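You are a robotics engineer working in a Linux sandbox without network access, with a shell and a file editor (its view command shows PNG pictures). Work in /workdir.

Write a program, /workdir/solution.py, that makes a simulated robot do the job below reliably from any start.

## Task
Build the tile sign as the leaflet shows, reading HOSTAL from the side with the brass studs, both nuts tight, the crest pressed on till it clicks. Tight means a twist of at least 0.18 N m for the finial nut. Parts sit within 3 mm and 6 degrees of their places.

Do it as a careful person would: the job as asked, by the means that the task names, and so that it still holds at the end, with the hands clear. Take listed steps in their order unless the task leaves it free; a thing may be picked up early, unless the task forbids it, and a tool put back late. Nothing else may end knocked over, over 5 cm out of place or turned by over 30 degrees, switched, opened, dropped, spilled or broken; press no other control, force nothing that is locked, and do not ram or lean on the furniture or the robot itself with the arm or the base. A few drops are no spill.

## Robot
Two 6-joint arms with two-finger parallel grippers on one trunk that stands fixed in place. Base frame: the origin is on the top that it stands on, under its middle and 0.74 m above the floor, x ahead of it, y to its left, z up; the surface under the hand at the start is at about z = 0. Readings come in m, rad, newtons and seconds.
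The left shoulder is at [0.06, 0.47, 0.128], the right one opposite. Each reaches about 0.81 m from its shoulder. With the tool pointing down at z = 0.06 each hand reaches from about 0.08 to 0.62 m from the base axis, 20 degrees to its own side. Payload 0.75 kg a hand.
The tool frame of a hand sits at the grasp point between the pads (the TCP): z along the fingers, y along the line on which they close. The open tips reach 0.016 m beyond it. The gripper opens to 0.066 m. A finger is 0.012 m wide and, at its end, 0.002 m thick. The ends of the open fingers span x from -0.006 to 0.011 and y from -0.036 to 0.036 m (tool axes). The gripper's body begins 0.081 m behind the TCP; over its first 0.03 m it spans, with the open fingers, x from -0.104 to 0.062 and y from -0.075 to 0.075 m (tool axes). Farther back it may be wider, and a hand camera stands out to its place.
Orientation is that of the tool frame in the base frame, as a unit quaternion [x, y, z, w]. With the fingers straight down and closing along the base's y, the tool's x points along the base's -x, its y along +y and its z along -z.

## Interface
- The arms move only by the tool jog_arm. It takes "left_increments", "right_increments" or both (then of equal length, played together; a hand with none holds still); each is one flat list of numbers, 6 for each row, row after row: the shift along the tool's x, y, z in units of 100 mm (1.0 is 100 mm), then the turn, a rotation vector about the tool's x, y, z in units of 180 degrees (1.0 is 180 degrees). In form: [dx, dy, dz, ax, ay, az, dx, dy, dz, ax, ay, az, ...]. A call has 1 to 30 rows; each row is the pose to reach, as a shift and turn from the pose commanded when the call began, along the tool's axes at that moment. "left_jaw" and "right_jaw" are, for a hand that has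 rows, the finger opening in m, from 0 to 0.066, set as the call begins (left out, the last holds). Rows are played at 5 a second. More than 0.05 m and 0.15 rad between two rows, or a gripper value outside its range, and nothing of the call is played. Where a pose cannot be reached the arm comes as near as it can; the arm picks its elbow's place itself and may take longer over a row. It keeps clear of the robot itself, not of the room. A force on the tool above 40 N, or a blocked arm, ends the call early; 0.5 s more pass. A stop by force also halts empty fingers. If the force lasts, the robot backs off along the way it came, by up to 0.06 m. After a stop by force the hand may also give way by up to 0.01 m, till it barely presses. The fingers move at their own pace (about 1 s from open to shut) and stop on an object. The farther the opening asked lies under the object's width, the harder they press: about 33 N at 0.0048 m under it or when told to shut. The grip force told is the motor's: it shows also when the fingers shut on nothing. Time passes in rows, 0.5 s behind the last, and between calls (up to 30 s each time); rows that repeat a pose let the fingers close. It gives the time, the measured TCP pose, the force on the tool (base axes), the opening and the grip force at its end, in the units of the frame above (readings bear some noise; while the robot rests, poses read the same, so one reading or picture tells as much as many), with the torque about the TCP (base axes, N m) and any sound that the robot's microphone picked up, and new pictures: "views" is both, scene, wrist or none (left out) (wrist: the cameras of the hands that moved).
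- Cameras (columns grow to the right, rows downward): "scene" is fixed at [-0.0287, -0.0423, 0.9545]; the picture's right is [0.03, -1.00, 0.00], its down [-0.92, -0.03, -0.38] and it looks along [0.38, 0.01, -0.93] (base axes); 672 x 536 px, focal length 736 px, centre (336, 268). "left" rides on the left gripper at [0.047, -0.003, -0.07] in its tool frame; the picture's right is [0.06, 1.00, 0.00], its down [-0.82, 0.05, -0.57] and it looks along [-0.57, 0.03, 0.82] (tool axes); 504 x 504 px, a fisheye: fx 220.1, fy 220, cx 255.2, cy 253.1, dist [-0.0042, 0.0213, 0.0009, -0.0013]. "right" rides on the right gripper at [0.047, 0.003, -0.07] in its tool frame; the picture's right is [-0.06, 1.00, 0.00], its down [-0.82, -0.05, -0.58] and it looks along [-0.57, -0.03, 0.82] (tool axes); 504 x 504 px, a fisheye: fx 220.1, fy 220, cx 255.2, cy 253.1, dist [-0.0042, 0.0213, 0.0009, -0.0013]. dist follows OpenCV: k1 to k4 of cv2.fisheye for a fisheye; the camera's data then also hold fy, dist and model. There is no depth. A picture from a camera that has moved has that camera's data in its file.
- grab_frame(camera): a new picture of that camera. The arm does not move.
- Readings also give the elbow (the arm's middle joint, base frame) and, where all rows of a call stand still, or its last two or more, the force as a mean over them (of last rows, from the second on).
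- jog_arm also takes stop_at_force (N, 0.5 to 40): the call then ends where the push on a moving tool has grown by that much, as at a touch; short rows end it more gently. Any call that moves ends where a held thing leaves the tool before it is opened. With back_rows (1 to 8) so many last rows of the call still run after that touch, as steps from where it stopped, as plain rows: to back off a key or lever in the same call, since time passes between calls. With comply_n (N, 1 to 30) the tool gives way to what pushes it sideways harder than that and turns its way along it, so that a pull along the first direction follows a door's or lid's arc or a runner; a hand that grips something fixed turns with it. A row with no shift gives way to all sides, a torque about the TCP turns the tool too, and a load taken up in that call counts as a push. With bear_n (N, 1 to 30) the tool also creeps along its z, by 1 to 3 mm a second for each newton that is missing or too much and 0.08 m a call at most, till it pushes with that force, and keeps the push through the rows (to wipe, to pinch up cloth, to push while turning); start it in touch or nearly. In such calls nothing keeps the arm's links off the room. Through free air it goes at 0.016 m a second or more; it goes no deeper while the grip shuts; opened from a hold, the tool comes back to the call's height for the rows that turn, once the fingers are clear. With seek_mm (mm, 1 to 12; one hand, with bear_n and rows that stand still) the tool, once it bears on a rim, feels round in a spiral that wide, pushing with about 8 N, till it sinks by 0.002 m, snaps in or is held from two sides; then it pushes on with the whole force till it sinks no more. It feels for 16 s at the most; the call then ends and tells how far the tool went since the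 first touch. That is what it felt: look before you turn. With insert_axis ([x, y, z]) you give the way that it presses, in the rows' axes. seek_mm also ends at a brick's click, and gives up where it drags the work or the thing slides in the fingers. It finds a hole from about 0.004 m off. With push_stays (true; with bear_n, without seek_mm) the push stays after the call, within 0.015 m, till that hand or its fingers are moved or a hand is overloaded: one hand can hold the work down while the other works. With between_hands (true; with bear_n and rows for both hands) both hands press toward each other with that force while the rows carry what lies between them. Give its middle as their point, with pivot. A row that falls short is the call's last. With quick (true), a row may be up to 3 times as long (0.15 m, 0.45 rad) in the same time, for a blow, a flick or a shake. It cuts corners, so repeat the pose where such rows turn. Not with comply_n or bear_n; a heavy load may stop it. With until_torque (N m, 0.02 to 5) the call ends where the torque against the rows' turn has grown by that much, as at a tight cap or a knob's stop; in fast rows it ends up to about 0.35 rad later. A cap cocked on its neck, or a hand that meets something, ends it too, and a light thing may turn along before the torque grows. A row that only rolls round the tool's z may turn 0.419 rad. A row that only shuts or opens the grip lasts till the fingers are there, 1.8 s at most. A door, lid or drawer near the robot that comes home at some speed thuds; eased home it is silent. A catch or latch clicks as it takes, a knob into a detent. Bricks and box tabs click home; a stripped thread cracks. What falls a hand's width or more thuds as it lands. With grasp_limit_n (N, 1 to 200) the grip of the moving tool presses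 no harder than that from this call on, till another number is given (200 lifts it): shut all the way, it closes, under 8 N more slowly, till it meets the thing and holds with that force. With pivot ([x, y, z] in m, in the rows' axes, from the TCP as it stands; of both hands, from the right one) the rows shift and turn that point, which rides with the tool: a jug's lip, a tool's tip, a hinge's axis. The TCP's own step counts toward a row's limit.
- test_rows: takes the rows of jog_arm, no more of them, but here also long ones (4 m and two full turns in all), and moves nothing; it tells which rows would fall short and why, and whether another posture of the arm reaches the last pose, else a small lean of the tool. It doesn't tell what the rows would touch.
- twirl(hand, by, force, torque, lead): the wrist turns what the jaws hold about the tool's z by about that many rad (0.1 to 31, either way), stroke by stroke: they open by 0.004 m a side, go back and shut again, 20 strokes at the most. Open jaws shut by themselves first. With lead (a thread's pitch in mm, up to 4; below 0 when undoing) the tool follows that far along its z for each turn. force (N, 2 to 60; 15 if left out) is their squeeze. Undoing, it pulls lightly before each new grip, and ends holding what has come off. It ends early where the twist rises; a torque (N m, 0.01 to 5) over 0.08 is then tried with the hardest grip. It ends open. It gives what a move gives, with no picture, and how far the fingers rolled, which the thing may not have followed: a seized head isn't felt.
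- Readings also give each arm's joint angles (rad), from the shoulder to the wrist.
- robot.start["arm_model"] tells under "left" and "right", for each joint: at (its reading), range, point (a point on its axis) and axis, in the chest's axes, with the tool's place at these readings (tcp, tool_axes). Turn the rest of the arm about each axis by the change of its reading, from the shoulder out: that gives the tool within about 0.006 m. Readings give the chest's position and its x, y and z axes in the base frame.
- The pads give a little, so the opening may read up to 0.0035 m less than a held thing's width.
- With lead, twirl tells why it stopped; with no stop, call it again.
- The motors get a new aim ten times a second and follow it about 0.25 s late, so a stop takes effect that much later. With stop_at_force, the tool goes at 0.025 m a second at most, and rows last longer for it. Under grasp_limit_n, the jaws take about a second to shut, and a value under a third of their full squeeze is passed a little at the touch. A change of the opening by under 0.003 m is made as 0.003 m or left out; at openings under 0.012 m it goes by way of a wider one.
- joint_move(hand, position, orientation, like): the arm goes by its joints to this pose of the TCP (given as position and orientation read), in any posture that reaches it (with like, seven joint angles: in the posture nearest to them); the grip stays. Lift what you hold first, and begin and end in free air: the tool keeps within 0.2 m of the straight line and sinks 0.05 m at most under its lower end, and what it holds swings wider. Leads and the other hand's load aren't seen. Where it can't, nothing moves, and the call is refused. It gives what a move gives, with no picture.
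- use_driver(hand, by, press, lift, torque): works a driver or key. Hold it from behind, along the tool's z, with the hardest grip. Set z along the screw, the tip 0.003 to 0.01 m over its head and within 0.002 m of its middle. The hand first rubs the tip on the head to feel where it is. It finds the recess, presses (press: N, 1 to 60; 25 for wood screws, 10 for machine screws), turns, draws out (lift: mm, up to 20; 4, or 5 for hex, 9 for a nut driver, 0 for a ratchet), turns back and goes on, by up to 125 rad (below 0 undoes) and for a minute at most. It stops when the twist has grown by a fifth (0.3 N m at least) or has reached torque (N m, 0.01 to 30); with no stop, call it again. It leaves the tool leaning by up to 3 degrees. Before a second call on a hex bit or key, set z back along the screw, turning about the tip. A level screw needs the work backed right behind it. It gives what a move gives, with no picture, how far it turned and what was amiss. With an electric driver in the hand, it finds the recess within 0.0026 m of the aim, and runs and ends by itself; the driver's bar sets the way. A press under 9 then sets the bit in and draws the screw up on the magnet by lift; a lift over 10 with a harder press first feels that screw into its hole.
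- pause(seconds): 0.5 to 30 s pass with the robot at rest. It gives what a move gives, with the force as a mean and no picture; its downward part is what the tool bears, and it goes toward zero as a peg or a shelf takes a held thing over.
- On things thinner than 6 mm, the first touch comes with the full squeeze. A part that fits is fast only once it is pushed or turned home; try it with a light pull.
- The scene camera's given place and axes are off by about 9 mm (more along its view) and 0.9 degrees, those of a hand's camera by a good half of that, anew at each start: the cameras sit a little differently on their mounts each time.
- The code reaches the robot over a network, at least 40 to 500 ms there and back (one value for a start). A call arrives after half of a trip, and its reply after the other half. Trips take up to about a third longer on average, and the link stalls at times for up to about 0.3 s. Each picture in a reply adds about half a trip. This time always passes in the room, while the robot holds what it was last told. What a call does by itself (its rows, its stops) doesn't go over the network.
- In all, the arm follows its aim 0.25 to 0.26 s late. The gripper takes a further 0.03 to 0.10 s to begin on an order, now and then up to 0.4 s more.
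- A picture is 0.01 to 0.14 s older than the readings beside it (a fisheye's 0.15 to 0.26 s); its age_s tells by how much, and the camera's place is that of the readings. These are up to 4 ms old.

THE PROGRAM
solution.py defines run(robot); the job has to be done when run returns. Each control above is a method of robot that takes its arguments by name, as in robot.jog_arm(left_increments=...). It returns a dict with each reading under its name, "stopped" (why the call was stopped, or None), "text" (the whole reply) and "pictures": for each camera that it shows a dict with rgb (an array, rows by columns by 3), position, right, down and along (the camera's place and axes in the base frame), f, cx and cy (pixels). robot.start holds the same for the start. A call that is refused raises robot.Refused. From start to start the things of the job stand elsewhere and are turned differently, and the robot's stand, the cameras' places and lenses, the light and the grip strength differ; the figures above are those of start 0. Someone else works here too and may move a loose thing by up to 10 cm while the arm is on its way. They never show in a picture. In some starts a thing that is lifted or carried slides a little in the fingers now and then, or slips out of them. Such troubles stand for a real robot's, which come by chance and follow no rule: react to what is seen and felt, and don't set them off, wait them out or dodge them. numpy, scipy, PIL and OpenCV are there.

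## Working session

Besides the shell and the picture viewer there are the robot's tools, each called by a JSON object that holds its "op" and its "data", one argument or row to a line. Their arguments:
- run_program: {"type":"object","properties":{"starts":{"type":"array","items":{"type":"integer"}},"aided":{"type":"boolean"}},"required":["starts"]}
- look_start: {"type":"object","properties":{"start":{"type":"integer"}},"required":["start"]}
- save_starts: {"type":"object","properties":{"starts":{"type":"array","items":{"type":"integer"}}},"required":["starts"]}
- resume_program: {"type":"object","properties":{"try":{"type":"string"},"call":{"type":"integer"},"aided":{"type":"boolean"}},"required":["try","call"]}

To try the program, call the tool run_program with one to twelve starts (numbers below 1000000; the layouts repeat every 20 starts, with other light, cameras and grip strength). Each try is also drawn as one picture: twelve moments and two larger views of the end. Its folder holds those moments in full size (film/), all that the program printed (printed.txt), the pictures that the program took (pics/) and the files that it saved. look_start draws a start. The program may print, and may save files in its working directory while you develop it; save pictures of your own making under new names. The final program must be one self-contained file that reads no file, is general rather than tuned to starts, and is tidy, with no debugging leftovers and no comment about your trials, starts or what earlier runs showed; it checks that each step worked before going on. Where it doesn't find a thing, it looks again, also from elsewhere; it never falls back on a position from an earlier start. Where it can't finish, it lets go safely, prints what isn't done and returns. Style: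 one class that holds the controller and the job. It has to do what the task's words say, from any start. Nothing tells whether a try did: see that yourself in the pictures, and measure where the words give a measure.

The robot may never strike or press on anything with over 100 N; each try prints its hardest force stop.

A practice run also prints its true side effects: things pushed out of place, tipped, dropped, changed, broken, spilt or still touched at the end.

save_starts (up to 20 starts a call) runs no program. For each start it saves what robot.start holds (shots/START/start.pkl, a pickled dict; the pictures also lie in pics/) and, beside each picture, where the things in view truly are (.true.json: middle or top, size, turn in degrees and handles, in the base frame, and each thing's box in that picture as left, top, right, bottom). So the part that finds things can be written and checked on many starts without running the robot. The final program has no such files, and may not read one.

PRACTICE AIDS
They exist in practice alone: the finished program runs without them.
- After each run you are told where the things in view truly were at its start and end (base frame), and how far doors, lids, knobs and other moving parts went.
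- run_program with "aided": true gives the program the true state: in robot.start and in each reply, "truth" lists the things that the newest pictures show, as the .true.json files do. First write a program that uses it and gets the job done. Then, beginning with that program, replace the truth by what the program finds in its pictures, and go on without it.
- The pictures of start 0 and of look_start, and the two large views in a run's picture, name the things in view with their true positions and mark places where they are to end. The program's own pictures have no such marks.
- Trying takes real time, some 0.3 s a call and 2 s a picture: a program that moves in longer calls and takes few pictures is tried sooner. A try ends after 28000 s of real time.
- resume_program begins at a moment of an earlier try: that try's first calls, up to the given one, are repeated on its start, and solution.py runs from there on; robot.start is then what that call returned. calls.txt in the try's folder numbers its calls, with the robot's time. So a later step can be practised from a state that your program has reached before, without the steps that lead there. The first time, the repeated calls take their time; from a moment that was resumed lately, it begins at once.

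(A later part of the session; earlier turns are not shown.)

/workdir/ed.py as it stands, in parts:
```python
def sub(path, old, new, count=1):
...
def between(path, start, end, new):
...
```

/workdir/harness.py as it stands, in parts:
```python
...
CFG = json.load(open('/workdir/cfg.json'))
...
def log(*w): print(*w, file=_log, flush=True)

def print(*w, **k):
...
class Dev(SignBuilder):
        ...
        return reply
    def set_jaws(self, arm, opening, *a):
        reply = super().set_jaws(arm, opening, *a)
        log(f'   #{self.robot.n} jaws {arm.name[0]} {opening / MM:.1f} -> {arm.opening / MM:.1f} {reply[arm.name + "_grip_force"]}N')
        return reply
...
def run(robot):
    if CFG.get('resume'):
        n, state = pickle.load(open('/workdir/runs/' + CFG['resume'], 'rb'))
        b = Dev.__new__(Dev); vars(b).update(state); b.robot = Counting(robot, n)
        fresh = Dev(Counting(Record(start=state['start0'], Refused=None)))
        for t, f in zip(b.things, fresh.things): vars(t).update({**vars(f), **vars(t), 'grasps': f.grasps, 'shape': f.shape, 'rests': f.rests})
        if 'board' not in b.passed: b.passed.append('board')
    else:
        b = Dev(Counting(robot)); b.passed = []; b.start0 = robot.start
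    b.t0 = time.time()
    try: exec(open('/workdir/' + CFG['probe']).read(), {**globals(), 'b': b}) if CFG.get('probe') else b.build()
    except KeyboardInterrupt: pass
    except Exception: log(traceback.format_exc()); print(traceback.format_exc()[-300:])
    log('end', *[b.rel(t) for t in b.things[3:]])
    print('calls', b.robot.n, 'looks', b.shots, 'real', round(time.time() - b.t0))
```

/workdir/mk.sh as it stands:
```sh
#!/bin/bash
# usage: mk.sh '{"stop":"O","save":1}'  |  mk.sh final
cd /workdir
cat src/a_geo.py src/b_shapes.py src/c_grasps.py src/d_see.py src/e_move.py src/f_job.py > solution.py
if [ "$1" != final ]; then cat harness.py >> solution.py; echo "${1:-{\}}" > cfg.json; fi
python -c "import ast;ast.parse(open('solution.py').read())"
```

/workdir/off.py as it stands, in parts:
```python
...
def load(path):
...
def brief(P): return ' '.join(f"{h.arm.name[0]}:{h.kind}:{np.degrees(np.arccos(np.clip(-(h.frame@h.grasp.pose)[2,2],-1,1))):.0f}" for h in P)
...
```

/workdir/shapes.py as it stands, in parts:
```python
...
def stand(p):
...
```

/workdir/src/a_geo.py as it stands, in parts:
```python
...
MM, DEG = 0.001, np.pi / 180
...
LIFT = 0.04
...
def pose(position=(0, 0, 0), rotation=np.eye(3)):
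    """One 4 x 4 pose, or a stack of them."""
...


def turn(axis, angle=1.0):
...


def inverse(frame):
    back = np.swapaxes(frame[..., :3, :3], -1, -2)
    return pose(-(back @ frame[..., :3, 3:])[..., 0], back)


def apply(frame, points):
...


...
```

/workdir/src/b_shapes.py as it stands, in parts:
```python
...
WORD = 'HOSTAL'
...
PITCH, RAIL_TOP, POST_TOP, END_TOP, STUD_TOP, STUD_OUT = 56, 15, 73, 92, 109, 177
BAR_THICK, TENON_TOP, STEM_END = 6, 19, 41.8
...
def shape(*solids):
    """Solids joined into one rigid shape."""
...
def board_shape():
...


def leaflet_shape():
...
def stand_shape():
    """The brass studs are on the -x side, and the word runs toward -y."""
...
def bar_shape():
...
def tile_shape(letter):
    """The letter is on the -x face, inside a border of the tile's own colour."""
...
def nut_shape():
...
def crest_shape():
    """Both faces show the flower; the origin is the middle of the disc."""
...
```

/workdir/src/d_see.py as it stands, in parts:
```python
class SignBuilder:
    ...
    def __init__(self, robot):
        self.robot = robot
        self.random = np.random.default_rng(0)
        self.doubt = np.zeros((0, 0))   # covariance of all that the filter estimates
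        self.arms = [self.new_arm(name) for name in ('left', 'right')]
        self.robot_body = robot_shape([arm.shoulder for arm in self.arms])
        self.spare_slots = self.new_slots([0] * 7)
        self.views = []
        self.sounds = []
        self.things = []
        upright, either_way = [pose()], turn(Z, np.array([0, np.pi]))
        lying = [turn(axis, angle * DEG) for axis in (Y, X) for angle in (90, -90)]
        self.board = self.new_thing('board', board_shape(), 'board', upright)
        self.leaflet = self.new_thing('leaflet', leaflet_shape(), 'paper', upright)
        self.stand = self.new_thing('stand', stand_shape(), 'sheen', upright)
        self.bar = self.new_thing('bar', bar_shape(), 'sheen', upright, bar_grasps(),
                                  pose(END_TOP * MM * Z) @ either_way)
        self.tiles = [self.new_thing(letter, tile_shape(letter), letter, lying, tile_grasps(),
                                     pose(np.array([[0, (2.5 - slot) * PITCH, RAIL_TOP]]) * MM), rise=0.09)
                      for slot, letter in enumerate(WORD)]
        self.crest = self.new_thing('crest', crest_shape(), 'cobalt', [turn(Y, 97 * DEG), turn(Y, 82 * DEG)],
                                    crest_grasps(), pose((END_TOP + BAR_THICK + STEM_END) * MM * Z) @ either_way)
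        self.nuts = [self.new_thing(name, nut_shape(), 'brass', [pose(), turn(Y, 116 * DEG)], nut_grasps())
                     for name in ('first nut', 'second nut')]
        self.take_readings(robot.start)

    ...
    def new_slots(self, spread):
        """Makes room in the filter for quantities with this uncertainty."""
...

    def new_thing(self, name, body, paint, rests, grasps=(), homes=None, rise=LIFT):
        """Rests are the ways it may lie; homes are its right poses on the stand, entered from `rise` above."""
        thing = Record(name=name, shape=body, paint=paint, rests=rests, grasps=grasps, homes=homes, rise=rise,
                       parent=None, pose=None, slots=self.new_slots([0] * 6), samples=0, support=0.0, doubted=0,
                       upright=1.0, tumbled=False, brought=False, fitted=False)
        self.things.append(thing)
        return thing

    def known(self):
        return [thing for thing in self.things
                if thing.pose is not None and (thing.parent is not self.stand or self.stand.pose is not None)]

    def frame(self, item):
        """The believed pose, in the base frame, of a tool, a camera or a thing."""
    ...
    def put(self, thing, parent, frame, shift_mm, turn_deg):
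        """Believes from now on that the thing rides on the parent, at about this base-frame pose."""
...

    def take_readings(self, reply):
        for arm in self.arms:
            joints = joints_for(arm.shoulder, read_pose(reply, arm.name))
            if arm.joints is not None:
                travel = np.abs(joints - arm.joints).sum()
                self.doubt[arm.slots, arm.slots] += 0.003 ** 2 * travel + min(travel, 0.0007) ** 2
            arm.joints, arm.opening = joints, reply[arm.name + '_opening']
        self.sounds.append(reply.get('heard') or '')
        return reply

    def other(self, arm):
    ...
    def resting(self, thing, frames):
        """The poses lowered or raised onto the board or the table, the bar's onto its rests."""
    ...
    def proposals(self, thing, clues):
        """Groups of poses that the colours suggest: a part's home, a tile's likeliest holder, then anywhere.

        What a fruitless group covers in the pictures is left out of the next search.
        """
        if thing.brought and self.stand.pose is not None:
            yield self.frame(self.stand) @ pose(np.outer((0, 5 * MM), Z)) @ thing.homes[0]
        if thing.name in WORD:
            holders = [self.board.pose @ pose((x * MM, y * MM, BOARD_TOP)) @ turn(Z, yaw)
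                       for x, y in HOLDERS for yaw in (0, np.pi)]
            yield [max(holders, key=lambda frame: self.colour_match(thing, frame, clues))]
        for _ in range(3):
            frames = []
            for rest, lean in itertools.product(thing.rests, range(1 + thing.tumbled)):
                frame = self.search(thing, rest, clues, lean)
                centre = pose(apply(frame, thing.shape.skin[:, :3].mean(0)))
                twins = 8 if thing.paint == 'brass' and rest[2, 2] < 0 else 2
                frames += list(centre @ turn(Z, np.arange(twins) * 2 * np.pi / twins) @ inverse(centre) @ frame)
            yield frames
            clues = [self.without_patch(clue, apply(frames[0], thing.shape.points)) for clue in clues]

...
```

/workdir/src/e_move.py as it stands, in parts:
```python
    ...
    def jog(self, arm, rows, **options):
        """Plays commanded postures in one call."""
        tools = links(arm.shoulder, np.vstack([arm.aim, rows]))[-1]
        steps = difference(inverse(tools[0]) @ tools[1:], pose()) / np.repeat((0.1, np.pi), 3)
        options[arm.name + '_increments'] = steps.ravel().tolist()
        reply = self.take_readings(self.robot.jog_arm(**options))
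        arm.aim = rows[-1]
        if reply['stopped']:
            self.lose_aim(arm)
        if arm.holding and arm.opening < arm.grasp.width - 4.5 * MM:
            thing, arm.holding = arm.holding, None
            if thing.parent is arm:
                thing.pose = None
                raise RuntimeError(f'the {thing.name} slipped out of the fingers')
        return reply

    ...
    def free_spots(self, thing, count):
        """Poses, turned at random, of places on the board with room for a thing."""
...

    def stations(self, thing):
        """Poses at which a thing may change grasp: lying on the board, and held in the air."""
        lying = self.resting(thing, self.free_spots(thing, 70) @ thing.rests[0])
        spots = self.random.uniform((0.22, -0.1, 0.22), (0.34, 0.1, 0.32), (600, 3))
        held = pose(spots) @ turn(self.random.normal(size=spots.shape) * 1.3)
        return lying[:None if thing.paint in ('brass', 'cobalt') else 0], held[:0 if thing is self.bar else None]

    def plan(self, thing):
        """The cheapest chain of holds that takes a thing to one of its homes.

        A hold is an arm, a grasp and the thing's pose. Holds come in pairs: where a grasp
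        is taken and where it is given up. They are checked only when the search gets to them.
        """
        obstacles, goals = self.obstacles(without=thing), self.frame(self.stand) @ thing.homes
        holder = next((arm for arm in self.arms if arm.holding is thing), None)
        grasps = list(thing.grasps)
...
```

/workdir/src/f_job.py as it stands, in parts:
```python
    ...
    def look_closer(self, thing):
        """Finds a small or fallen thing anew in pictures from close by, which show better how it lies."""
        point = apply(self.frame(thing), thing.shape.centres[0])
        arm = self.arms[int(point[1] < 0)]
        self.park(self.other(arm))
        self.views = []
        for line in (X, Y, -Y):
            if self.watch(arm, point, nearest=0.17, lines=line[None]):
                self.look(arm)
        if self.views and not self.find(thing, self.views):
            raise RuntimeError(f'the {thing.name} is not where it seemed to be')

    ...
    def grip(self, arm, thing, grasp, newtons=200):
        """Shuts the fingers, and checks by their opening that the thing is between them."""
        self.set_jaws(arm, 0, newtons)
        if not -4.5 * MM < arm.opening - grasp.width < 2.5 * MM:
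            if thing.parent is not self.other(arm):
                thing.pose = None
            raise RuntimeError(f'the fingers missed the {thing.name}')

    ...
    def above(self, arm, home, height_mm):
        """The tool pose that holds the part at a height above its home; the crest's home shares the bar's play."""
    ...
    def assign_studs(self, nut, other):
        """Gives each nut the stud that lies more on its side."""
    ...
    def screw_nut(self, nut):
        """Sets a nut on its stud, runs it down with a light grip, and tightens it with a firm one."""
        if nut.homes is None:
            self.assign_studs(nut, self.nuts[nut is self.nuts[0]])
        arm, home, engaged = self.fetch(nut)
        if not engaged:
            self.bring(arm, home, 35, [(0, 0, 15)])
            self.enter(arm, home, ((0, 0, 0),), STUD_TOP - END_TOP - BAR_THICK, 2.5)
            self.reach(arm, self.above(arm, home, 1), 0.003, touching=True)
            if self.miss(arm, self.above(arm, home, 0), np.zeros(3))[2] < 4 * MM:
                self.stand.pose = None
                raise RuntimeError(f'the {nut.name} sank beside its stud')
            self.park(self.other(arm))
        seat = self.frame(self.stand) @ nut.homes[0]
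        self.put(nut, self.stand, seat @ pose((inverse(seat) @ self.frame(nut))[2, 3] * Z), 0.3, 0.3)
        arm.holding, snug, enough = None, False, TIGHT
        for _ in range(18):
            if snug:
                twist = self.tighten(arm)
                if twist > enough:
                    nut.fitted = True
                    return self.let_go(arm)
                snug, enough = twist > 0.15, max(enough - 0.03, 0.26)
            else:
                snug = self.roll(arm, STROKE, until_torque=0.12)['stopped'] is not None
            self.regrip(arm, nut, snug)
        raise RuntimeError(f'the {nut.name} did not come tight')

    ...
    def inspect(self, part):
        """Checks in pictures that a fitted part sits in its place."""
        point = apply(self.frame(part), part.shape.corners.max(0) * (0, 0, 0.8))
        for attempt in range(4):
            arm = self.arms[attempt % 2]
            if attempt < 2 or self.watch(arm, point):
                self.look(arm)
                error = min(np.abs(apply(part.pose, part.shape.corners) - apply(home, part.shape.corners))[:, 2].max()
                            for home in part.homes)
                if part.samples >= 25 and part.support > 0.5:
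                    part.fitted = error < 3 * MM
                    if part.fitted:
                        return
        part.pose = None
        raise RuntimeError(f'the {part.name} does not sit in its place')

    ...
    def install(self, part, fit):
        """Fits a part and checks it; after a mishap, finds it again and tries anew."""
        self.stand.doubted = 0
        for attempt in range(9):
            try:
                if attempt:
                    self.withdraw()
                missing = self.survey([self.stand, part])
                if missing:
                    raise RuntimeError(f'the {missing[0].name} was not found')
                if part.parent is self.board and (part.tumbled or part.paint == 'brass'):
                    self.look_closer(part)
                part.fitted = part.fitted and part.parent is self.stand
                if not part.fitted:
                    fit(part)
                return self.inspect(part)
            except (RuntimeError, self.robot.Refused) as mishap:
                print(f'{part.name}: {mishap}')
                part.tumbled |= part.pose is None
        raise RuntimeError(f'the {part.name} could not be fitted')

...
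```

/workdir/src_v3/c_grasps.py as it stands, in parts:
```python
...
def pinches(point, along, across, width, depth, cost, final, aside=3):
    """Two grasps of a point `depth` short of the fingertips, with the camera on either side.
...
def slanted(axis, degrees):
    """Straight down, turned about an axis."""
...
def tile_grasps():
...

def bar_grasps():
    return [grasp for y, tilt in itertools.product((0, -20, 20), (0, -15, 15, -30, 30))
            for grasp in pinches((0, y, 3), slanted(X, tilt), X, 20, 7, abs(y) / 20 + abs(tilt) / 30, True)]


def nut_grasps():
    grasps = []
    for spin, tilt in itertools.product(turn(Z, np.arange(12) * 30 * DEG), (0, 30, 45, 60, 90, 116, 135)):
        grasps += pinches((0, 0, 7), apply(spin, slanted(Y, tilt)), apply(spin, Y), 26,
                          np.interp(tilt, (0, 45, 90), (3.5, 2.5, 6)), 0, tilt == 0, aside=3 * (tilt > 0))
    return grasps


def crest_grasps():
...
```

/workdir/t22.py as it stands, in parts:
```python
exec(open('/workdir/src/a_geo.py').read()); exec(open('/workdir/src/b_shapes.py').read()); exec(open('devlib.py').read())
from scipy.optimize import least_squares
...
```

```bash
cd /workdir; cat > /tmp/e.py <<'E'
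from ed import *
between('d_see.py',"        upright, either_way =","        self.take_readings(robot.start)","""        either_way = turn(Z, np.array([0, np.pi]))
        self.board = self.new_thing('board', board_shape(), 'board')
        self.leaflet = self.new_thing('leaflet', leaflet_shape(), 'paper')
        self.stand = self.new_thing('stand', stand_shape(), 'sheen')
        self.bar = self.new_thing('bar', bar_shape(), 'sheen', grasps=bar_grasps(), falls=tipped(Y, 180),
                                  homes=pose(END_TOP * MM * Z) @ either_way)
        self.tiles = [self.new_thing(letter, tile_shape(letter), letter, grasps=tile_grasps(), rise=0.09,
                                     rests=tipped(Y, 90, -90), falls=tipped(X, 0, 90, -90),
                                     homes=pose(np.array([[0, (2.5 - slot) * PITCH, RAIL_TOP]]) * MM))
                      for slot, letter in enumerate(WORD)]
        self.crest = self.new_thing('crest', crest_shape(), 'cobalt', grasps=crest_grasps(),
                                    rests=tipped(Y, 97, 82), falls=tipped(Y, 0), seats=tipped(Y, 97),
                                    homes=pose((END_TOP + BAR_THICK + STEM_END) * MM * Z) @ either_way)
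        self.nuts = [self.new_thing(name, nut_shape(), 'brass', grasps=nut_grasps(),
                                    rests=tipped(Y, 0, 116), seats=tipped(Y, 0, 116))
                     for name in ('first nut', 'second nut')]
""")
between('d_see.py',"    def new_thing(","    def known(",'''    def new_thing(self, name, body, paint, **traits):
        """A thing to keep track of.

        It is found in one of its rests or, once it has tumbled, its falls, and may be set down
        in its seats. Its homes are its right poses on the stand, entered from `rise` above.
        """
        thing = Record(name=name, shape=body, paint=paint, rests=tipped(Y, 0), falls=tipped(Y), seats=tipped(Y),
                       grasps=(), homes=None, rise=LIFT, parent=None, pose=None, slots=self.new_slots([0] * 6),
                       samples=0, support=0.0, doubted=0, upright=1.0, tumbled=False, brought=False, fitted=False)
        vars(thing).update(traits)
        self.things.append(thing)
        return thing

''')
sub('a_geo.py',"def inverse(frame):",'''def tipped(axis, *degrees):
    return [turn(axis, angle * DEG) for angle in degrees]


def inverse(frame):''')
sub('d_see.py',"""            for rest, lean in itertools.product(thing.rests, range(1 + thing.tumbled)):
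""","""            for rest, lean in itertools.product(thing.rests + thing.falls * thing.tumbled, range(1 + thing.tumbled)):
""")
between('e_move.py',"    def stations(","    def plan(",'''    def stations(self, thing):
        """Poses at which a thing may change grasp: lying on the board, and held in the air."""
        lying = [self.resting(thing, self.free_spots(thing, 70) @ seat) for seat in thing.seats]
        spots = self.random.uniform((0.22, -0.1, 0.22), (0.34, 0.1, 0.32), (600, 3))
        held = pose(spots) @ turn(self.random.normal(size=spots.shape) * 1.3)
        return np.reshape(lying, (-1, 4, 4)), held[apply(held, thing.shape.corners)[..., 2].min(1) > 0.16]

''')
between('c_grasps.py',"def bar_grasps():","def nut_grasps():",'''def bar_grasps():
    grasps = []
    for y, tilt, depth in itertools.product((0, -20, 20), (0, -15, 15, -30, 30, 150, 180, -150), (7, 2)):
        grasps += pinches((0, y, 3), slanted(X, tilt), X, 20, depth,
                          abs(y) / 20 + 2 * abs(np.sin(tilt * DEG)) + 4 * (depth < 7), abs(tilt) < 90)
    return grasps


''')
sub('/workdir/off.py',"'rests': f.rests}","'rests': f.rests, 'falls': f.falls, 'seats': f.seats}")
sub('/workdir/harness.py',"'rests': f.rests}","'rests': f.rests, 'falls': f.falls, 'seats': f.seats}")
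E
PYTHONPATH=. python /tmp/e.py; cat > t37.py <<'E'
from off import *
import re
for f in sorted(glob.glob('runs/030_*/ck_bar.pkl')+glob.glob('runs/02[5-9]_start*[348]/ck_bar.pkl')):
    b=load(f[5:]); print(f[5:16],end=': ')
    for t in [b.bar,*b.nuts,b.crest]:
        if t in b.nuts: b.assign_studs(t,b.nuts[t is b.nuts[0]])
        t0=time.time()
        try: P=b.plan(t)
        except RuntimeError as e: print('FAIL',t.name,end='; '); continue
        if len(P)>2 or t is b.bar: print(t.name,brief(P),f'{time.time()-t0:.1f}s',end='; ')
        if t is b.bar: print('depth',round((P[0].grasp.pose@np.r_[0,0,.016,1])[2]/MM),end='; '); b.put(t,b.stand,P[-1].frame,0,0)
    print()
E
python t37.py
```

```text
025_start24: bar r:start:1 r:goal:0 1.3s; depth -4; first nut l:start:22 l:air:55 r:air:73 r:board:30 l:board:0 l:goal:0 4.4s; 
025_start33: bar l:start:1 l:goal:0 1.4s; depth -4; second nut l:start:25 l:air:75 r:air:68 r:board:30 r:board:0 r:goal:0 6.0s; crest r:start:9 r:board:8 r:board:37 r:goal:60 0.9s; 
025_start38: bar r:start:1 r:goal:0 1.6s; depth -4; second nut r:start:19 r:air:71 l:air:62 l:board:30 l:board:0 l:board:0 r:board:0 r:goal:0 12.4s; crest l:start:14 l:air:56 r:air:110 r:goal:45 1.2s; 
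028_start23: bar r:start:1 r:goal:0 1.6s; depth -4; crest l:start:39 l:board:38 l:board:37 l:goal:60 1.1s; 
028_start28: bar r:start:1 r:goal:0 1.6s; depth -4; crest r:start:8 r:board:8 r:board:37 r:goal:60 0.8s; 
028_start38: bar r:start:0 r:goal:0 1.6s; depth -4; second nut r:start:22 r:air:90 l:air:46 l:board:30 r:board:0 r:goal:0 6.2s; crest l:start:11 l:board:10 r:board:37 r:goal:60 1.0s; 
029_start54: bar r:start:1 r:goal:0 1.8s; depth -4; second nut r:start:22 r:air:72 l:air:69 l:board:30 r:board:0 r:goal:0 6.2s; crest l:start:9 l:board:8 r:board:52 r:goal:45 1.0s; 
030_start50: bar l:start:1 l:goal:0 1.9s; depth -4; crest r:start:23 r:air:43 l:air:77 l:goal:0 1.4s; 
030_start56: bar r:start:15 r:goal:15 1.5s; depth -3; first nut r:start:30 r:board:30 r:board:0 r:goal:0 1.3s; crest r:start:8 r:board:8 r:board:37 r:goal:60 1.0s; 
030_start57: bar l:start:15 l:goal:15 1.6s; depth -3; first nut r:start:29 r:board:30 r:board:0 r:goal:0 1.5s; crest l:start:7 l:board:7 l:board:37 l:goal:60 1.1s; 
030_start59: bar l:start:0 l:goal:0 2.0s; depth -4; first nut l:start:30 l:board:30 r:board:0 r:goal:0 1.8s; crest r:start:38 r:air:51 l:air:76 l:goal:30 1.3s; 
030_start62: bar l:start:1 l:goal:0 1.7s; depth -4; crest r:start:7 r:board:7 l:board:52 l:goal:45 1.5s; 
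030_start65: bar l:start:1 l:goal:0 1.7s; depth -4; crest l:start:8 l:board:8 l:board:37 l:goal:60 1.0s; 
030_start67: bar r:start:1 r:goal:0 1.5s; depth -4; first nut l:start:29 l:board:30 r:board:0 r:goal:0 1.7s; crest r:start:5 r:board:8 r:board:37 r:goal:60 0.8s; 
030_start78: bar r:start:0 r:goal:0 1.6s; depth -4; second nut r:start:13 r:air:89 l:air:55 l:board:30 r:board:0 r:goal:0 5.9s; crest l:start:11 l:board:10 r:board:37 r:goal:60 0.9s; 
```

```bash
cd /workdir; cat > /tmp/e.py <<'E'
from ed import *
sub('d_see.py',"    def take_readings(",'''    def lose(self, thing, reason):
        """Gives up a thing's place and the step at hand; a part may now lie any way up."""
        thing.pose, thing.tumbled = None, thing is not self.stand
        raise RuntimeError(reason)

    def take_readings(''')
sub('d_see.py',"""            thing.pose = None
            raise RuntimeError(f'the {thing.name} is not where it was seen')""","""            self.lose(thing, f'the {thing.name} is not where it was seen')""")
sub('e_move.py',"""                thing.pose = None
                raise RuntimeError(f'the {thing.name} slipped out of the fingers')""","""                self.lose(thing, f'the {thing.name} slipped out of the fingers')""")
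sub('f_job.py',"""            if thing.parent is not self.other(arm):
                thing.pose = None
            raise RuntimeError(f'the fingers missed the {thing.name}')""","""            if thing.parent is self.other(arm):
                raise RuntimeError(f'the {thing.name} could not be handed over')
            self.lose(thing, f'the fingers missed the {thing.name}')""")
sub('f_job.py',"""                self.stand.pose = None
                raise RuntimeError(f'the {nut.name} sank beside its stud')""","""                self.lose(self.stand, f'the {nut.name} sank beside its stud')""")
sub('f_job.py',"""        part.pose = None
        raise RuntimeError(f'the {part.name} does not sit in its place')""","""        self.lose(part, f'the {part.name} does not sit in its place')""")
sub('f_job.py',"                part.tumbled |= part.pose is None\n","")
sub('f_job.py',"            raise RuntimeError(f'the {thing.name} is not where it seemed to be')","            self.lose(thing, f'the {thing.name} is not where it seemed to be')")
sub('/workdir/harness.py',"    def set_jaws(self, arm, opening, *a):",'''    drops = None
    def jog(self, arm, rows, **o):
        """practice only: lets a held part fall at a chosen move"""
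        if self.drops is None: self.drops = dict(CFG.get('drops', {}).get(os.getcwd().split('start')[-1], {}))
        t = arm.holding
        if t and t.parent is arm and t.name in self.drops and len(rows) > 3 and not o:
            self.drops[t.name] -= 1
            if self.drops[t.name] <= 0:
                k = max(int(len(rows) * (1 + self.drops.pop(t.name))), 1)
                super().jog(arm, rows[:k]); log('   DROP', t.name, self.frame(t)[:3, 3] / MM)
                self.robot.jog_arm(**{arm.name + '_increments': [0] * 12, arm.name + '_jaw': min(arm.opening + 0.008, 0.066)})
                return super().jog(arm, np.array([arm.aim] * 3), **{arm.name + '_jaw': 0.0})
        return super().jog(arm, rows, **o)
    def set_jaws(self, arm, opening, *a):''')
E
PYTHONPATH=. python /tmp/e.py; grep -n "slipped\|left the tool\|leaves\|held thing" runs/029_start57/log.txt | cut -c1-330; grep -n -B6 -A12 "!! S" runs/029_start57/log.txt | sed 's/  */ /g' | cut -c1-160 | head -40
```

```text
181:   #118 ** jog_arm {'stopped': 'stopped in row 8 (right hand): the held thing left the tool; the commanded pose is now the measured one'}
182:!! S: the S slipped out of the fingers
664:   #591 ** jog_arm {'stopped': 'stopped in row 5 (left hand): the held thing left the tool; the commanded pose is now the measured one'}
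665:!! second nut: the second nut slipped out of the fingers
176- #113 reach r by[0.8 0.9 4. ] err[-0.4 -0.3 1.1][-0. -0. -0.4] F[ 0.1 -0.7 -1.5]
177- #114 look38 r stand:99/174 S:88/59 A:50/16
178- #115 reach r by[ 0.6 6.5 -21.9] err[ 0.5 -0.4 -0.6][-0.1 0.1 0.2] F[ 0.2 -0.1 0.9]
179- #116 reach r by[-0.6 1.9 -5.2] err[-0.2 -0.1 0.5][-0.1 0.1 0.2] F[ 1.2 -0.1 1. ]
180- #117 jaws r 0.0 -> 7.0 28.0N
181- #118 ** jog_arm {'stopped': 'stopped in row 8 (right hand): the held thing left the tool; the commanded pose is now the measured one'}
182:!! S: the S slipped out of the fingers
183- #121 jaws r 18.0 -> 18.0 0.0N
184- #122 reach r by[ -0. -14.2 53.1] err[-2.3 -0.2 -0.1][ 0.1 -0.3 -0.3] F[-0.4 0. -0.8]
185- #123 jaws l 66.0 -> 66.0 0.0N
186- #124 jaws r 66.0 -> 66.0 0.1N
187- #125 look39 l stand:89/177
188- #126 travel r to[ 218.2 -361.3 251.9] q[ 33. -32. 115. 1. 99. 35.] droop[-2.3 -2.9 9.3 -2.3 1.3 -3.9]
189- #127 look40 r stand:94/121
190- #128 travel l to[220.2 107.4 214. ] q[-67. 6. 84. 0. 89. -67.] droop[-4.7 17.2 6.2 2.3 4.1 -0.8]
191- #129 look41 l stand:91/335 A:48/21 L:56/18
192- #130 travel l to[298.6 110.6 201.2] q[-71. 5. 96. 35. 69. -81.] droop[-3.5 11.7 5.8 -8.8 5.7 -0.9]
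193- #131 look42 l stand:91/780
194- #132 travel l to[421.3 255. 206.1] q[-34. 6. 86. 6. 78. -36.] droop[ 6.2 9.8 21.4 -4.2 -3.9 4. ]
--
239- #175 jaws r 25.0 -> 25.0 0.0N
240- #176 reach r by[ 22. -37.8 33.4] err[ 3.2 -1.4 0.6][ 0.5 0.2 -0.7] F[-0.1 -0.7 -2.2]
241- #177 travel r to[ 217.8 -359.6 254.5] q[ 34. -31. 115. 1. 98. 35.] droop[ 3.1 -3.8 9.6 0.2 -5.2 1.2]
242- plan S l:start:50 l:goal:0
243- #179 travel l to[356.4 22.9 185.4] q[ -57. 43. 31. -0. 105. -150.] droop[-0.4 20.8 14.8 2.1 0.6 -0.4]
244- #180 look55 l stand:90/216 S:95/39 S@[ 0.7 24.2 103.4][-3.6 0.2 0.5]
245:!! S: a pose is out of the left arm's reach
246- #183 jaws l 0.0 -> 7.0 28.2N
247- #184 jaws r 66.0 -> 66.0 0.1N
248- plan S l:start:0 l:air:106 r:air:62 r:air:118 l:air:63 l:goal:0
249- #187 travel l to[275.6 134.1 290. ] q[ -30. 3. 126. -110. 90. -2.] droop[ 1. 13.2 8.9 9. -9.8 -0.6]
250- #188 look56 l S@[-94.5 67.3 290.8][-110. -25. -48.8]
251- #189 travel r to[306.7 -5.6 305.7] q[ 47. 13. 70. 47. 72. 104.] droop[-0.7 15.2 16.5 -7.9 2.9 -6. ]
252- #190 look57 r stand:91/393 S:97/32 L:52/48 S@[-90. 66.5 294.2][-107.7 -27.4 -47.8]
253- #191 jaws r 26.0 -> 26.0 0.1N
254- #193 travel r to[237. 31.5 333.6] q[ 74. -1. 93. -29. 31. -18.] droop[ 2.9 13.3 13. -8.7 9.3 6.3]
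255- #194 look58 r stand:92/144 S@[-89. 66.6 293.3][-107.6 -27.2 -47.4]
256- #195 reach r by[ 11.6 21.8 -12.6] err[-0.9 0.2 -2.8][ 0.1 0.4 -0. ] F[-1.5 -2.3 -1.8]
257- #196 look59 r stand:91/138 S@[-88.9 66.6 293.2][-107.7 -27.2 -47.4]
```

```bash
cd /workdir; ./mk.sh '{"save":1,"drops":{"80":{"H":1,"S":1.5,"first nut":1,"crest":1.5},"81":{"O":1,"T":2,"bar":1},"82":{"A":1,"L":1.7,"bar":1.5,"second nut":2},"83":{"H":1.6,"T":1,"first nut":1.5,"crest":1},"84":{"O":1.4,"L":1,"bar":2,"crest":2},"85":{"S":1,"A":1.5,"second nut":1.8},"86":{"H":2,"O":2,"bar":1.8},"87":{"T":1.3,"A":2,"first nut":2}}}'
```

```text
(no output)
```

{"op": "run_program", "data": {
  "starts": [80,81,82,83,84,85,86,87]
}}

```text
start 80: the program ran to its end; ended at 1475 s after 808 calls; force stops 0; side effects: none; picture: runs/031_start80/film.png
truly, at the start (base frame, m): sign stand middle [0.356, -0.013, 0.067], turned -90.0 degrees; blue letter tile middle [0.355, 0.327, 0.05], turned -90.0 degrees; yellow letter tile middle [0.407, -0.268, 0.05], turned -90.0 degrees; green letter tile middle [0.357, -0.353, 0.05], turned -90.0 degrees; orange letter tile middle [0.305, 0.242, 0.05], turned -90.0 degrees; red letter tile middle [0.405, 0.242, 0.05], turned -90.0 degrees; purple letter tile middle [0.307, -0.268, 0.05], turned -90.0 degrees; top bar middle [0.246, -0.014, 0.032], turned -90.0 degrees; finial nut middle [0.479, -0.019, 0.027], turned 121.0 degrees; finial nut middle [0.253, -0.342, 0.027], turned 8.0 degrees; flower crest middle [0.452, 0.073, 0.022], turned -149.0 degrees; beige work board middle [0.351, -0.013, 0.013], turned -90.0 degrees; tile sign leaflet middle [0.642, -0.049, 0.133], turned -88.0 degrees
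truly, at the end (base frame, m): sign stand middle [0.356, -0.013, 0.067], turned -90.0 degrees; blue letter tile middle [0.355, 0.126, 0.066], turned -90.0 degrees; yellow letter tile middle [0.356, 0.07, 0.066], turned -90.0 degrees; green letter tile middle [0.356, 0.015, 0.066], turned -90.0 degrees; orange letter tile middle [0.356, -0.042, 0.066], turned -90.0 degrees; red letter tile middle [0.356, -0.098, 0.066], turned -90.0 degrees; purple letter tile middle [0.357, -0.153, 0.066], turned -90.0 degrees; top bar middle [0.356, -0.012, 0.114], turned 90.0 degrees; finial nut middle [0.356, 0.164, 0.125], turned 40.0 degrees; finial nut middle [0.356, -0.19, 0.125], turned -20.0 degrees; flower crest middle [0.356, -0.012, 0.145], turned -90.0 degrees; beige work board middle [0.351, -0.013, 0.013], turned -90.0 degrees
H: the H slipped out of the fingers
S: the S slipped out of the fingers
first nut: the first nut slipped out of the fingers
crest: the crest slipped out of the fingers
The sign is built.
calls 808 looks 196 real 1005

start 81: the program ran to its end; ended at 808 s after 441 calls; force stops 0; side effects: none; picture: runs/031_start81/film.png
truly, at the start (base frame, m): sign stand middle [0.366, -0.089, 0.067], turned -89.0 degrees; blue letter tile middle [0.362, 0.251, 0.05], turned -89.0 degrees; yellow letter tile middle [0.42, -0.343, 0.05], turned -89.0 degrees; green letter tile middle [0.371, -0.429, 0.05], turned -89.0 degrees; orange letter tile middle [0.313, 0.165, 0.05], turned -89.0 degrees; red letter tile middle [0.413, 0.167, 0.05], turned -89.0 degrees; purple letter tile middle [0.32, -0.345, 0.05], turned -89.0 degrees; top bar middle [0.256, -0.09, 0.032], turned -89.0 degrees; finial nut middle [0.314,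 0.286, 0.027], turned 119.0 degrees; finial nut middle [0.451, -0.049, 0.027], turned -59.0 degrees; flower crest middle [0.481, -0.369, 0.022], turned 172.0 degrees; beige work board middle [0.361, -0.089, 0.013], turned -89.0 degrees; tile sign leaflet middle [0.64, -0.1, 0.133], turned -90.0 degrees
truly, at the end (base frame, m): sign stand middle [0.366, -0.089, 0.067], turned -89.0 degrees; blue letter tile middle [0.365, 0.051, 0.066], turned -89.0 degrees; yellow letter tile middle [0.366, -0.006, 0.066], turned 91.0 degrees; green letter tile middle [0.366, -0.062, 0.066], turned -90.0 degrees; orange letter tile middle [0.367, -0.116, 0.066], turned -89.0 degrees; red letter tile middle [0.367, -0.172, 0.066], turned -90.0 degrees; purple letter tile middle [0.368, -0.229, 0.066], turned -90.0 degrees; top bar middle [0.255, -0.094, 0.032], turned -89.0 degrees; finial nut middle [0.314, 0.286, 0.027], turned 119.0 degrees; finial nut middle [0.451, -0.049, 0.027], turned -59.0 degrees; flower crest middle [0.481, -0.369, 0.022], turned 172.0 degrees; beige work board middle [0.361, -0.089, 0.013], turned -89.0 degrees
O: the O slipped out of the fingers
T: the T slipped out of the fingers
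bar: the bar slipped out of the fingers
nes = self.sightings(paint, clues, 800)
                  ~~~~~~~~~~~~~~^^^^^^^^^^^^^^^^^^^
  File "solution.py", line 922, in sightings
    gains = clue.gains[clue.layer[paint]].astype(np.float32)
            ~~~~~~~~~~^^^^^^^^^^^^^^^^^^^
IndexError: index 3 is out of bounds for axis 0 with size 3

calls 441 looks 123 real 602

start 82: the program ran to its end; ended at 966 s after 516 calls; force stops 0; side effects: none; picture: runs/031_start82/film.png
truly, at the start (base frame, m): sign stand middle [0.342, 0.027, 0.067], turned -93.0 degrees; blue letter tile middle [0.357, 0.366, 0.05], turned -93.0 degrees; yellow letter tile middle [0.381, -0.23, 0.05], turned -93.0 degrees; green letter tile middle [0.327, -0.313, 0.05], turned -93.0 degrees; orange letter tile middle [0.303, 0.284, 0.05], turned -93.0 degrees; red letter tile middle [0.403, 0.279, 0.05], turned -93.0 degrees; purple letter tile middle [0.281, -0.226, 0.05], turned -93.0 degrees; top bar middle [0.232, 0.032, 0.032], turned -93.0 degrees; finial nut middle [0.283, 0.209, 0.027], turned 3.0 degrees; finial nut middle [0.317, -0.256, 0.027], turned -60.0 degrees; flower crest middle [0.448, -0.162, 0.022], turned 63.0 degrees; beige work board middle [0.337, 0.027, 0.013], turned -93.0 degrees; tile sign leaflet middle [0.644, 0.066, 0.133], turned -89.0 degrees
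truly, at the end (base frame, m): sign stand middle [0.342, 0.027, 0.067], turned -93.0 degrees; blue letter tile middle [0.348, 0.167, 0.066], turned -93.0 degrees; yellow letter tile middle [0.346, 0.11, 0.066], turned -92.0 degrees; green letter tile middle [0.344, 0.055, 0.066], turned -93.0 degrees; orange letter tile middle [0.341, -0.002, 0.066], turned -92.0 degrees; red letter tile middle [0.338, -0.057, 0.066], turned -92.0 degrees; purple letter tile middle [0.336, -0.114, 0.066], turned -93.0 degrees; top bar middle [0.293, 0.047, 0.028], turned -95.0 degrees; finial nut middle [0.283, 0.209, 0.027], turned 3.0 degrees; finial nut middle [0.317, -0.256, 0.027], turned -60.0 degrees; flower crest middle [0.448, -0.162, 0.022], turned 63.0 degrees; beige work board middle [0.337, 0.027, 0.013], turned -93.0 degrees
A: the A slipped out of the fingers
L: the L slipped out of the fingers
bar: the bar slipped out of the fingers
nes = self.sightings(paint, clues, 800)
                  ~~~~~~~~~~~~~~^^^^^^^^^^^^^^^^^^^
  File "solution.py", line 922, in sightings
    gains = clue.gains[clue.layer[paint]].astype(np.float32)
            ~~~~~~~~~~^^^^^^^^^^^^^^^^^^^
IndexError: index 3 is out of bounds for axis 0 with size 3

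calls 516 looks 134 real 673

start 83: the program ran to its end; ended at 1776 s after 1015 calls; force stops 0; side effects: none; picture: runs/031_start83/film.png
truly, at the start (base frame, m): sign stand middle [0.365, -0.065, 0.067], turned -91.0 degrees; blue letter tile middle [0.373, 0.275, 0.05], turned -91.0 degrees; yellow letter tile middle [0.409, -0.321, 0.05], turned -91.0 degrees; green letter tile middle [0.357, -0.405, 0.05], turned -91.0 degrees; orange letter tile middle [0.321, 0.191, 0.05], turned -91.0 degrees; red letter tile middle [0.421, 0.189, 0.05], turned -91.0 degrees; purple letter tile middle [0.309, -0.318, 0.05], turned -91.0 degrees; top bar middle [0.255, -0.062, 0.032], turned -91.0 degrees; finial nut middle [0.284, 0.227, 0.027], turned -81.0 degrees; finial nut middle [0.495, -0.152, 0.027], turned -36.0 degrees; flower crest middle [0.446, 0.034, 0.022], turned -37.0 degrees; beige work board middle [0.36, -0.065, 0.013], turned -91.0 degrees; tile sign leaflet middle [0.64, -0.1, 0.133], turned -90.0 degrees
truly, at the end (base frame, m): sign stand middle [0.365, -0.065, 0.067], turned -91.0 degrees; blue letter tile middle [0.369, 0.075, 0.066], turned -91.0 degrees; yellow letter tile middle [0.367, 0.02, 0.066], turned -91.0 degrees; green letter tile middle [0.365, -0.036, 0.066], turned -92.0 degrees; orange letter tile middle [0.364, -0.093, 0.066], turned -91.0 degrees; red letter tile middle [0.363, -0.148, 0.066], turned -92.0 degrees; purple letter tile middle [0.361, -0.204, 0.066], turned -92.0 degrees; top bar middle [0.365, -0.065, 0.114], turned -92.0 degrees; finial nut middle [0.369, 0.112, 0.125], turned -120.0 degrees; finial nut middle [0.36, -0.242, 0.125], turned 3.0 degrees; flower crest middle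 [0.365, -0.065, 0.145], turned 88.0 degrees; beige work board middle [0.36, -0.065, 0.013], turned -91.0 degrees
H: the H slipped out of the fingers
T: the T slipped out of the fingers
first nut: the first nut slipped out of the fingers
first nut: no chain of grasps takes the first nut to its place
first nut: no chain of grasps takes the first nut to its place
first nut: no chain of grasps takes the first nut to its place
first nut: no chain of grasps takes the first nut to its place
first nut: no chain of grasps takes the first nut to its place
crest: the crest slipped out of the fingers
crest: the crest slipped out of the fingers
crest: the crest slipped out of the fingers
The sign is built.
calls 1015 looks 256 real 1270

start 84: the program ran to its end; ended at 1500 s after 785 calls; force stops 0; side effects: none; picture: runs/031_start84/film.png
truly, at the start (base frame, m): sign stand middle [0.363, -0.129, 0.067], turned -91.0 degrees; blue letter tile middle [0.371, 0.211, 0.05], turned -91.0 degrees; yellow letter tile middle [0.407, -0.385, 0.05], turned -91.0 degrees; green letter tile middle [0.355, -0.469, 0.05], turned -91.0 degrees; orange letter tile middle [0.319, 0.127, 0.05], turned -91.0 degrees; red letter tile middle [0.419, 0.124, 0.05], turned -91.0 degrees; purple letter tile middle [0.307, -0.383, 0.05], turned -91.0 degrees; top bar middle [0.253, -0.127, 0.032], turned -91.0 degrees; finial nut middle [0.369, 0.328, 0.011], turned 111.0 degrees; finial nut middle [0.257, -0.434, 0.027], turned -104.0 degrees; flower crest middle [0.461, -0.345, 0.022], turned -27.0 degrees; beige work board middle [0.358, -0.129, 0.013], turned -91.0 degrees; tile sign leaflet middle [0.647, -0.077, 0.133], turned -91.0 degrees
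truly, at the end (base frame, m): sign stand middle [0.363, -0.129, 0.067], turned -91.0 degrees; blue letter tile middle [0.367, 0.011, 0.066], turned -91.0 degrees; yellow letter tile middle [0.365, -0.045, 0.066], turned -92.0 degrees; green letter tile middle [0.363, -0.101, 0.066], turned -93.0 degrees; orange letter tile middle [0.362, -0.157, 0.066], turned -92.0 degrees; red letter tile middle [0.361, -0.213, 0.066], turned -92.0 degrees; purple letter tile middle [0.36, -0.269, 0.066], turned -92.0 degrees; top bar middle [0.364, -0.13, 0.114], turned -91.0 degrees; finial nut middle [0.442, 0.215, 0.025], turned 126.0 degrees; finial nut middle [0.358, -0.306, 0.125], turned -111.0 degrees; flower crest middle [0.46, -0.345, 0.022], turned -27.0 degrees; beige work board middle [0.358, -0.129, 0.013], turned -91.0 degrees
O: the O slipped out of the fingers
L: the L slipped out of the fingers
bar: the bar slipped out of the fingers
bar: the bar does not sit in its place
bar: the bar does not sit in its place
bar: the bar does not sit in its place
second nut: the second nut slipped out of the fingers
second nut: no chain of grasps takes the second nut to its place
second nut: no chain of grasps takes the second nut to its place
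second nut: no chain of grasps takes the second nut to its place
second nut: no chain of grasps takes the second nut to its place
second nut: no chain of grasps takes the second nut to its place
second nut: no chain of grasps takes the second nut to its place
second nut: no chain of grasps takes the second nut to its place
second nut: no chain of grasps takes the second nut to its place
Stopped, as the second nut could not be fitted. Not fitted: second nut, crest.
calls 785 looks 214 real 1024

start 85: the program ran to its end; ended at 1335 s after 786 calls; force stops 0; side effects: none; picture: runs/031_start85/film.png
truly, at the start (base frame, m): sign stand middle [0.329, 0.082, 0.067], turned -93.0 degrees; blue letter tile middle [0.349, 0.421, 0.05], turned -93.0 degrees; yellow letter tile middle [0.363, -0.176, 0.05], turned -93.0 degrees; green letter tile middle [0.308, -0.258, 0.05], turned -93.0 degrees; orange letter tile middle [0.294, 0.339, 0.05], turned -93.0 degrees; red letter tile middle [0.394, 0.333, 0.05], turned -93.0 degrees; purple letter tile middle [0.263, -0.17, 0.05], turned -93.0 degrees; top bar middle [0.219, 0.088, 0.032], turned -93.0 degrees; finial nut middle [0.473, 0.295, 0.027], turned -91.0 degrees; finial nut middle [0.413, -0.18, 0.027], turned -142.0 degrees; flower crest middle [0.406, 0.109, 0.022], turned -102.0 degrees; beige work board middle [0.324, 0.082, 0.013], turned -93.0 degrees; tile sign leaflet middle [0.636, 0.116, 0.133], turned -88.0 degrees
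truly, at the end (base frame, m): sign stand middle [0.328, 0.082, 0.067], turned -93.0 degrees; blue letter tile middle [0.337, 0.221, 0.066], turned -94.0 degrees; yellow letter tile middle [0.333, 0.166, 0.066], turned -93.0 degrees; green letter tile middle [0.329, 0.11, 0.066], turned -94.0 degrees; orange letter tile middle [0.326, 0.053, 0.066], turned -93.0 degrees; red letter tile middle [0.323, -0.002, 0.066], turned -94.0 degrees; purple letter tile middle [0.32, -0.058, 0.066], turned -93.0 degrees; top bar middle [0.328, 0.081, 0.114], turned -94.0 degrees; finial nut middle [0.339, 0.258, 0.125], turned -110.0 degrees; finial nut middle [0.318, -0.095, 0.125], turned -139.0 degrees; flower crest middle [0.328, 0.081, 0.145], turned 87.0 degrees; beige work board middle [0.323, 0.082, 0.013], turned -93.0 degrees
S: the S slipped out of the fingers
A: the A slipped out of the fingers
second nut: the second nut slipped out of the fingers
second nut: the fingers slid off the second nut
The sign is built.
calls 786 looks 190 real 970

start 86: the program ran to its end; ended at 1523 s after 652 calls; force stops 0; side effects: none; picture: runs/031_start86/film.png
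truly, at the start (base frame, m): sign stand middle [0.335, 0.052, 0.067], turned 97.0 degrees; blue letter tile middle [0.336, 0.385, 0.05], turned -88.0 degrees; yellow letter tile middle [0.41, -0.208, 0.05], turned -88.0 degrees; green letter tile middle [0.363, -0.295, 0.05], turned -88.0 degrees; orange letter tile middle [0.29, 0.298, 0.05], turned -88.0 degrees; red letter tile middle [0.39, 0.302, 0.05], turned -88.0 degrees; purple letter tile middle [0.31, -0.212, 0.05], turned -88.0 degrees; top bar middle [0.24, 0.041, 0.032], turned -88.0 degrees; finial nut middle [0.19, 0.263, 0.027], turned 170.0 degrees; finial nut middle [0.375, -0.182, 0.027], turned 86.0 degrees; flower crest middle [0.468, 0.128, 0.022], turned 74.0 degrees; beige work board middle [0.345, 0.045, 0.013], turned -88.0 degrees; tile sign leaflet middle [0.647, 0.013, 0.133], turned -90.0 degrees
truly, at the end (base frame, m): sign stand middle [0.335, 0.052, 0.067], turned 97.0 degrees; blue letter tile middle [0.358, 0.28, 0.045], turned 61.0 degrees; yellow letter tile middle [0.41, -0.208, 0.05], turned -88.0 degrees; green letter tile middle [0.363, -0.295, 0.05], turned -88.0 degrees; orange letter tile middle [0.29, 0.298, 0.05], turned -88.0 degrees; red letter tile middle [0.393, 0.302, 0.05], turned -88.0 degrees; purple letter tile middle [0.31, -0.212, 0.05], turned -88.0 degrees; top bar middle [0.24, 0.041, 0.032], turned -88.0 degrees; finial nut middle [0.19, 0.263, 0.027], turned 170.0 degrees; finial nut middle [0.375, -0.182, 0.027], turned 86.0 degrees; flower crest middle [0.468, 0.128, 0.022], turned 74.0 degrees; beige work board middle [0.345, 0.045, 0.013], turned -88.0 degrees
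H: the H slipped out of the fingers
H: the H was not found
H: the H is not where it seemed to be
H: the H was not found
H: the H is not where it seemed to be
H: the H was not found
H: the H was not found
H: the H is not where it seemed to be
H: the H was not found
Stopped, as the H could not be fitted. Not fitted: H, O, S, T, A, L, bar, first nut, second nut, crest.
calls 652 looks 295 real 1271

start 87: the program ran to its end; ended at 551 s after 297 calls; force stops 0; side effects: none; picture: runs/031_start87/film.png
truly, at the start (base frame, m): sign stand middle [0.363, -0.035, 0.067], turned -91.0 degrees; blue letter tile middle [0.367, 0.305, 0.05], turned -91.0 degrees; yellow letter tile middle [0.41, -0.291, 0.05], turned -91.0 degrees; green letter tile middle [0.36, -0.375, 0.05], turned -91.0 degrees; orange letter tile middle [0.316, 0.22, 0.05], turned -91.0 degrees; red letter tile middle [0.416, 0.219, 0.05], turned -91.0 degrees; purple letter tile middle [0.31, -0.29, 0.05], turned -91.0 degrees; top bar middle [0.253, -0.034, 0.032], turned -91.0 degrees; finial nut middle [0.227, 0.237, 0.027], turned -49.0 degrees; finial nut middle [0.478, 0.053, 0.027], turned 67.0 degrees; flower crest middle [0.507, -0.29, 0.021], turned 101.0 degrees; beige work board middle [0.358, -0.035, 0.013], turned -91.0 degrees; tile sign leaflet middle [0.64, 0.0, 0.133], turned -90.0 degrees
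truly, at the end (base frame, m): sign stand middle [0.363, -0.035, 0.067], turned -91.0 degrees; blue letter tile middle [0.365, 0.106, 0.066], turned -90.0 degrees; yellow letter tile middle [0.364, 0.05, 0.066], turned -91.0 degrees; green letter tile middle [0.363, -0.007, 0.066], turned -91.0 degrees; orange letter tile middle [0.305, 0.143, 0.016], turned 178.0 degrees; red letter tile middle [0.416, 0.219, 0.05], turned -91.0 degrees; purple letter tile middle [0.31, -0.289, 0.05], turned -91.0 degrees; top bar middle [0.253, -0.034, 0.032], turned -91.0 degrees; finial nut middle [0.227, 0.237, 0.027], turned -49.0 degrees; finial nut middle [0.478, 0.053, 0.027], turned 67.0 degrees; flower crest middle [0.508, -0.29, 0.021], turned 101.0 degrees; beige work board middle [0.358, -0.035, 0.013], turned -91.0 degrees
T: the T slipped out of the fingers
T: no chain of grasps takes the T to its place
T: no chain of grasps takes the T to its place
T: no chain of grasps takes the T to its place
T: no chain of grasps takes the T to its place
T: no chain of grasps takes the T to its place
T: no chain of grasps takes the T to its place
T: no chain of grasps takes the T to its place
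T: no chain of grasps takes the T to its place
Stopped, as the T could not be fitted. Not fitted: T, A, L, bar, first nut, second nut, crest.
calls 297 looks 77 real 432
```

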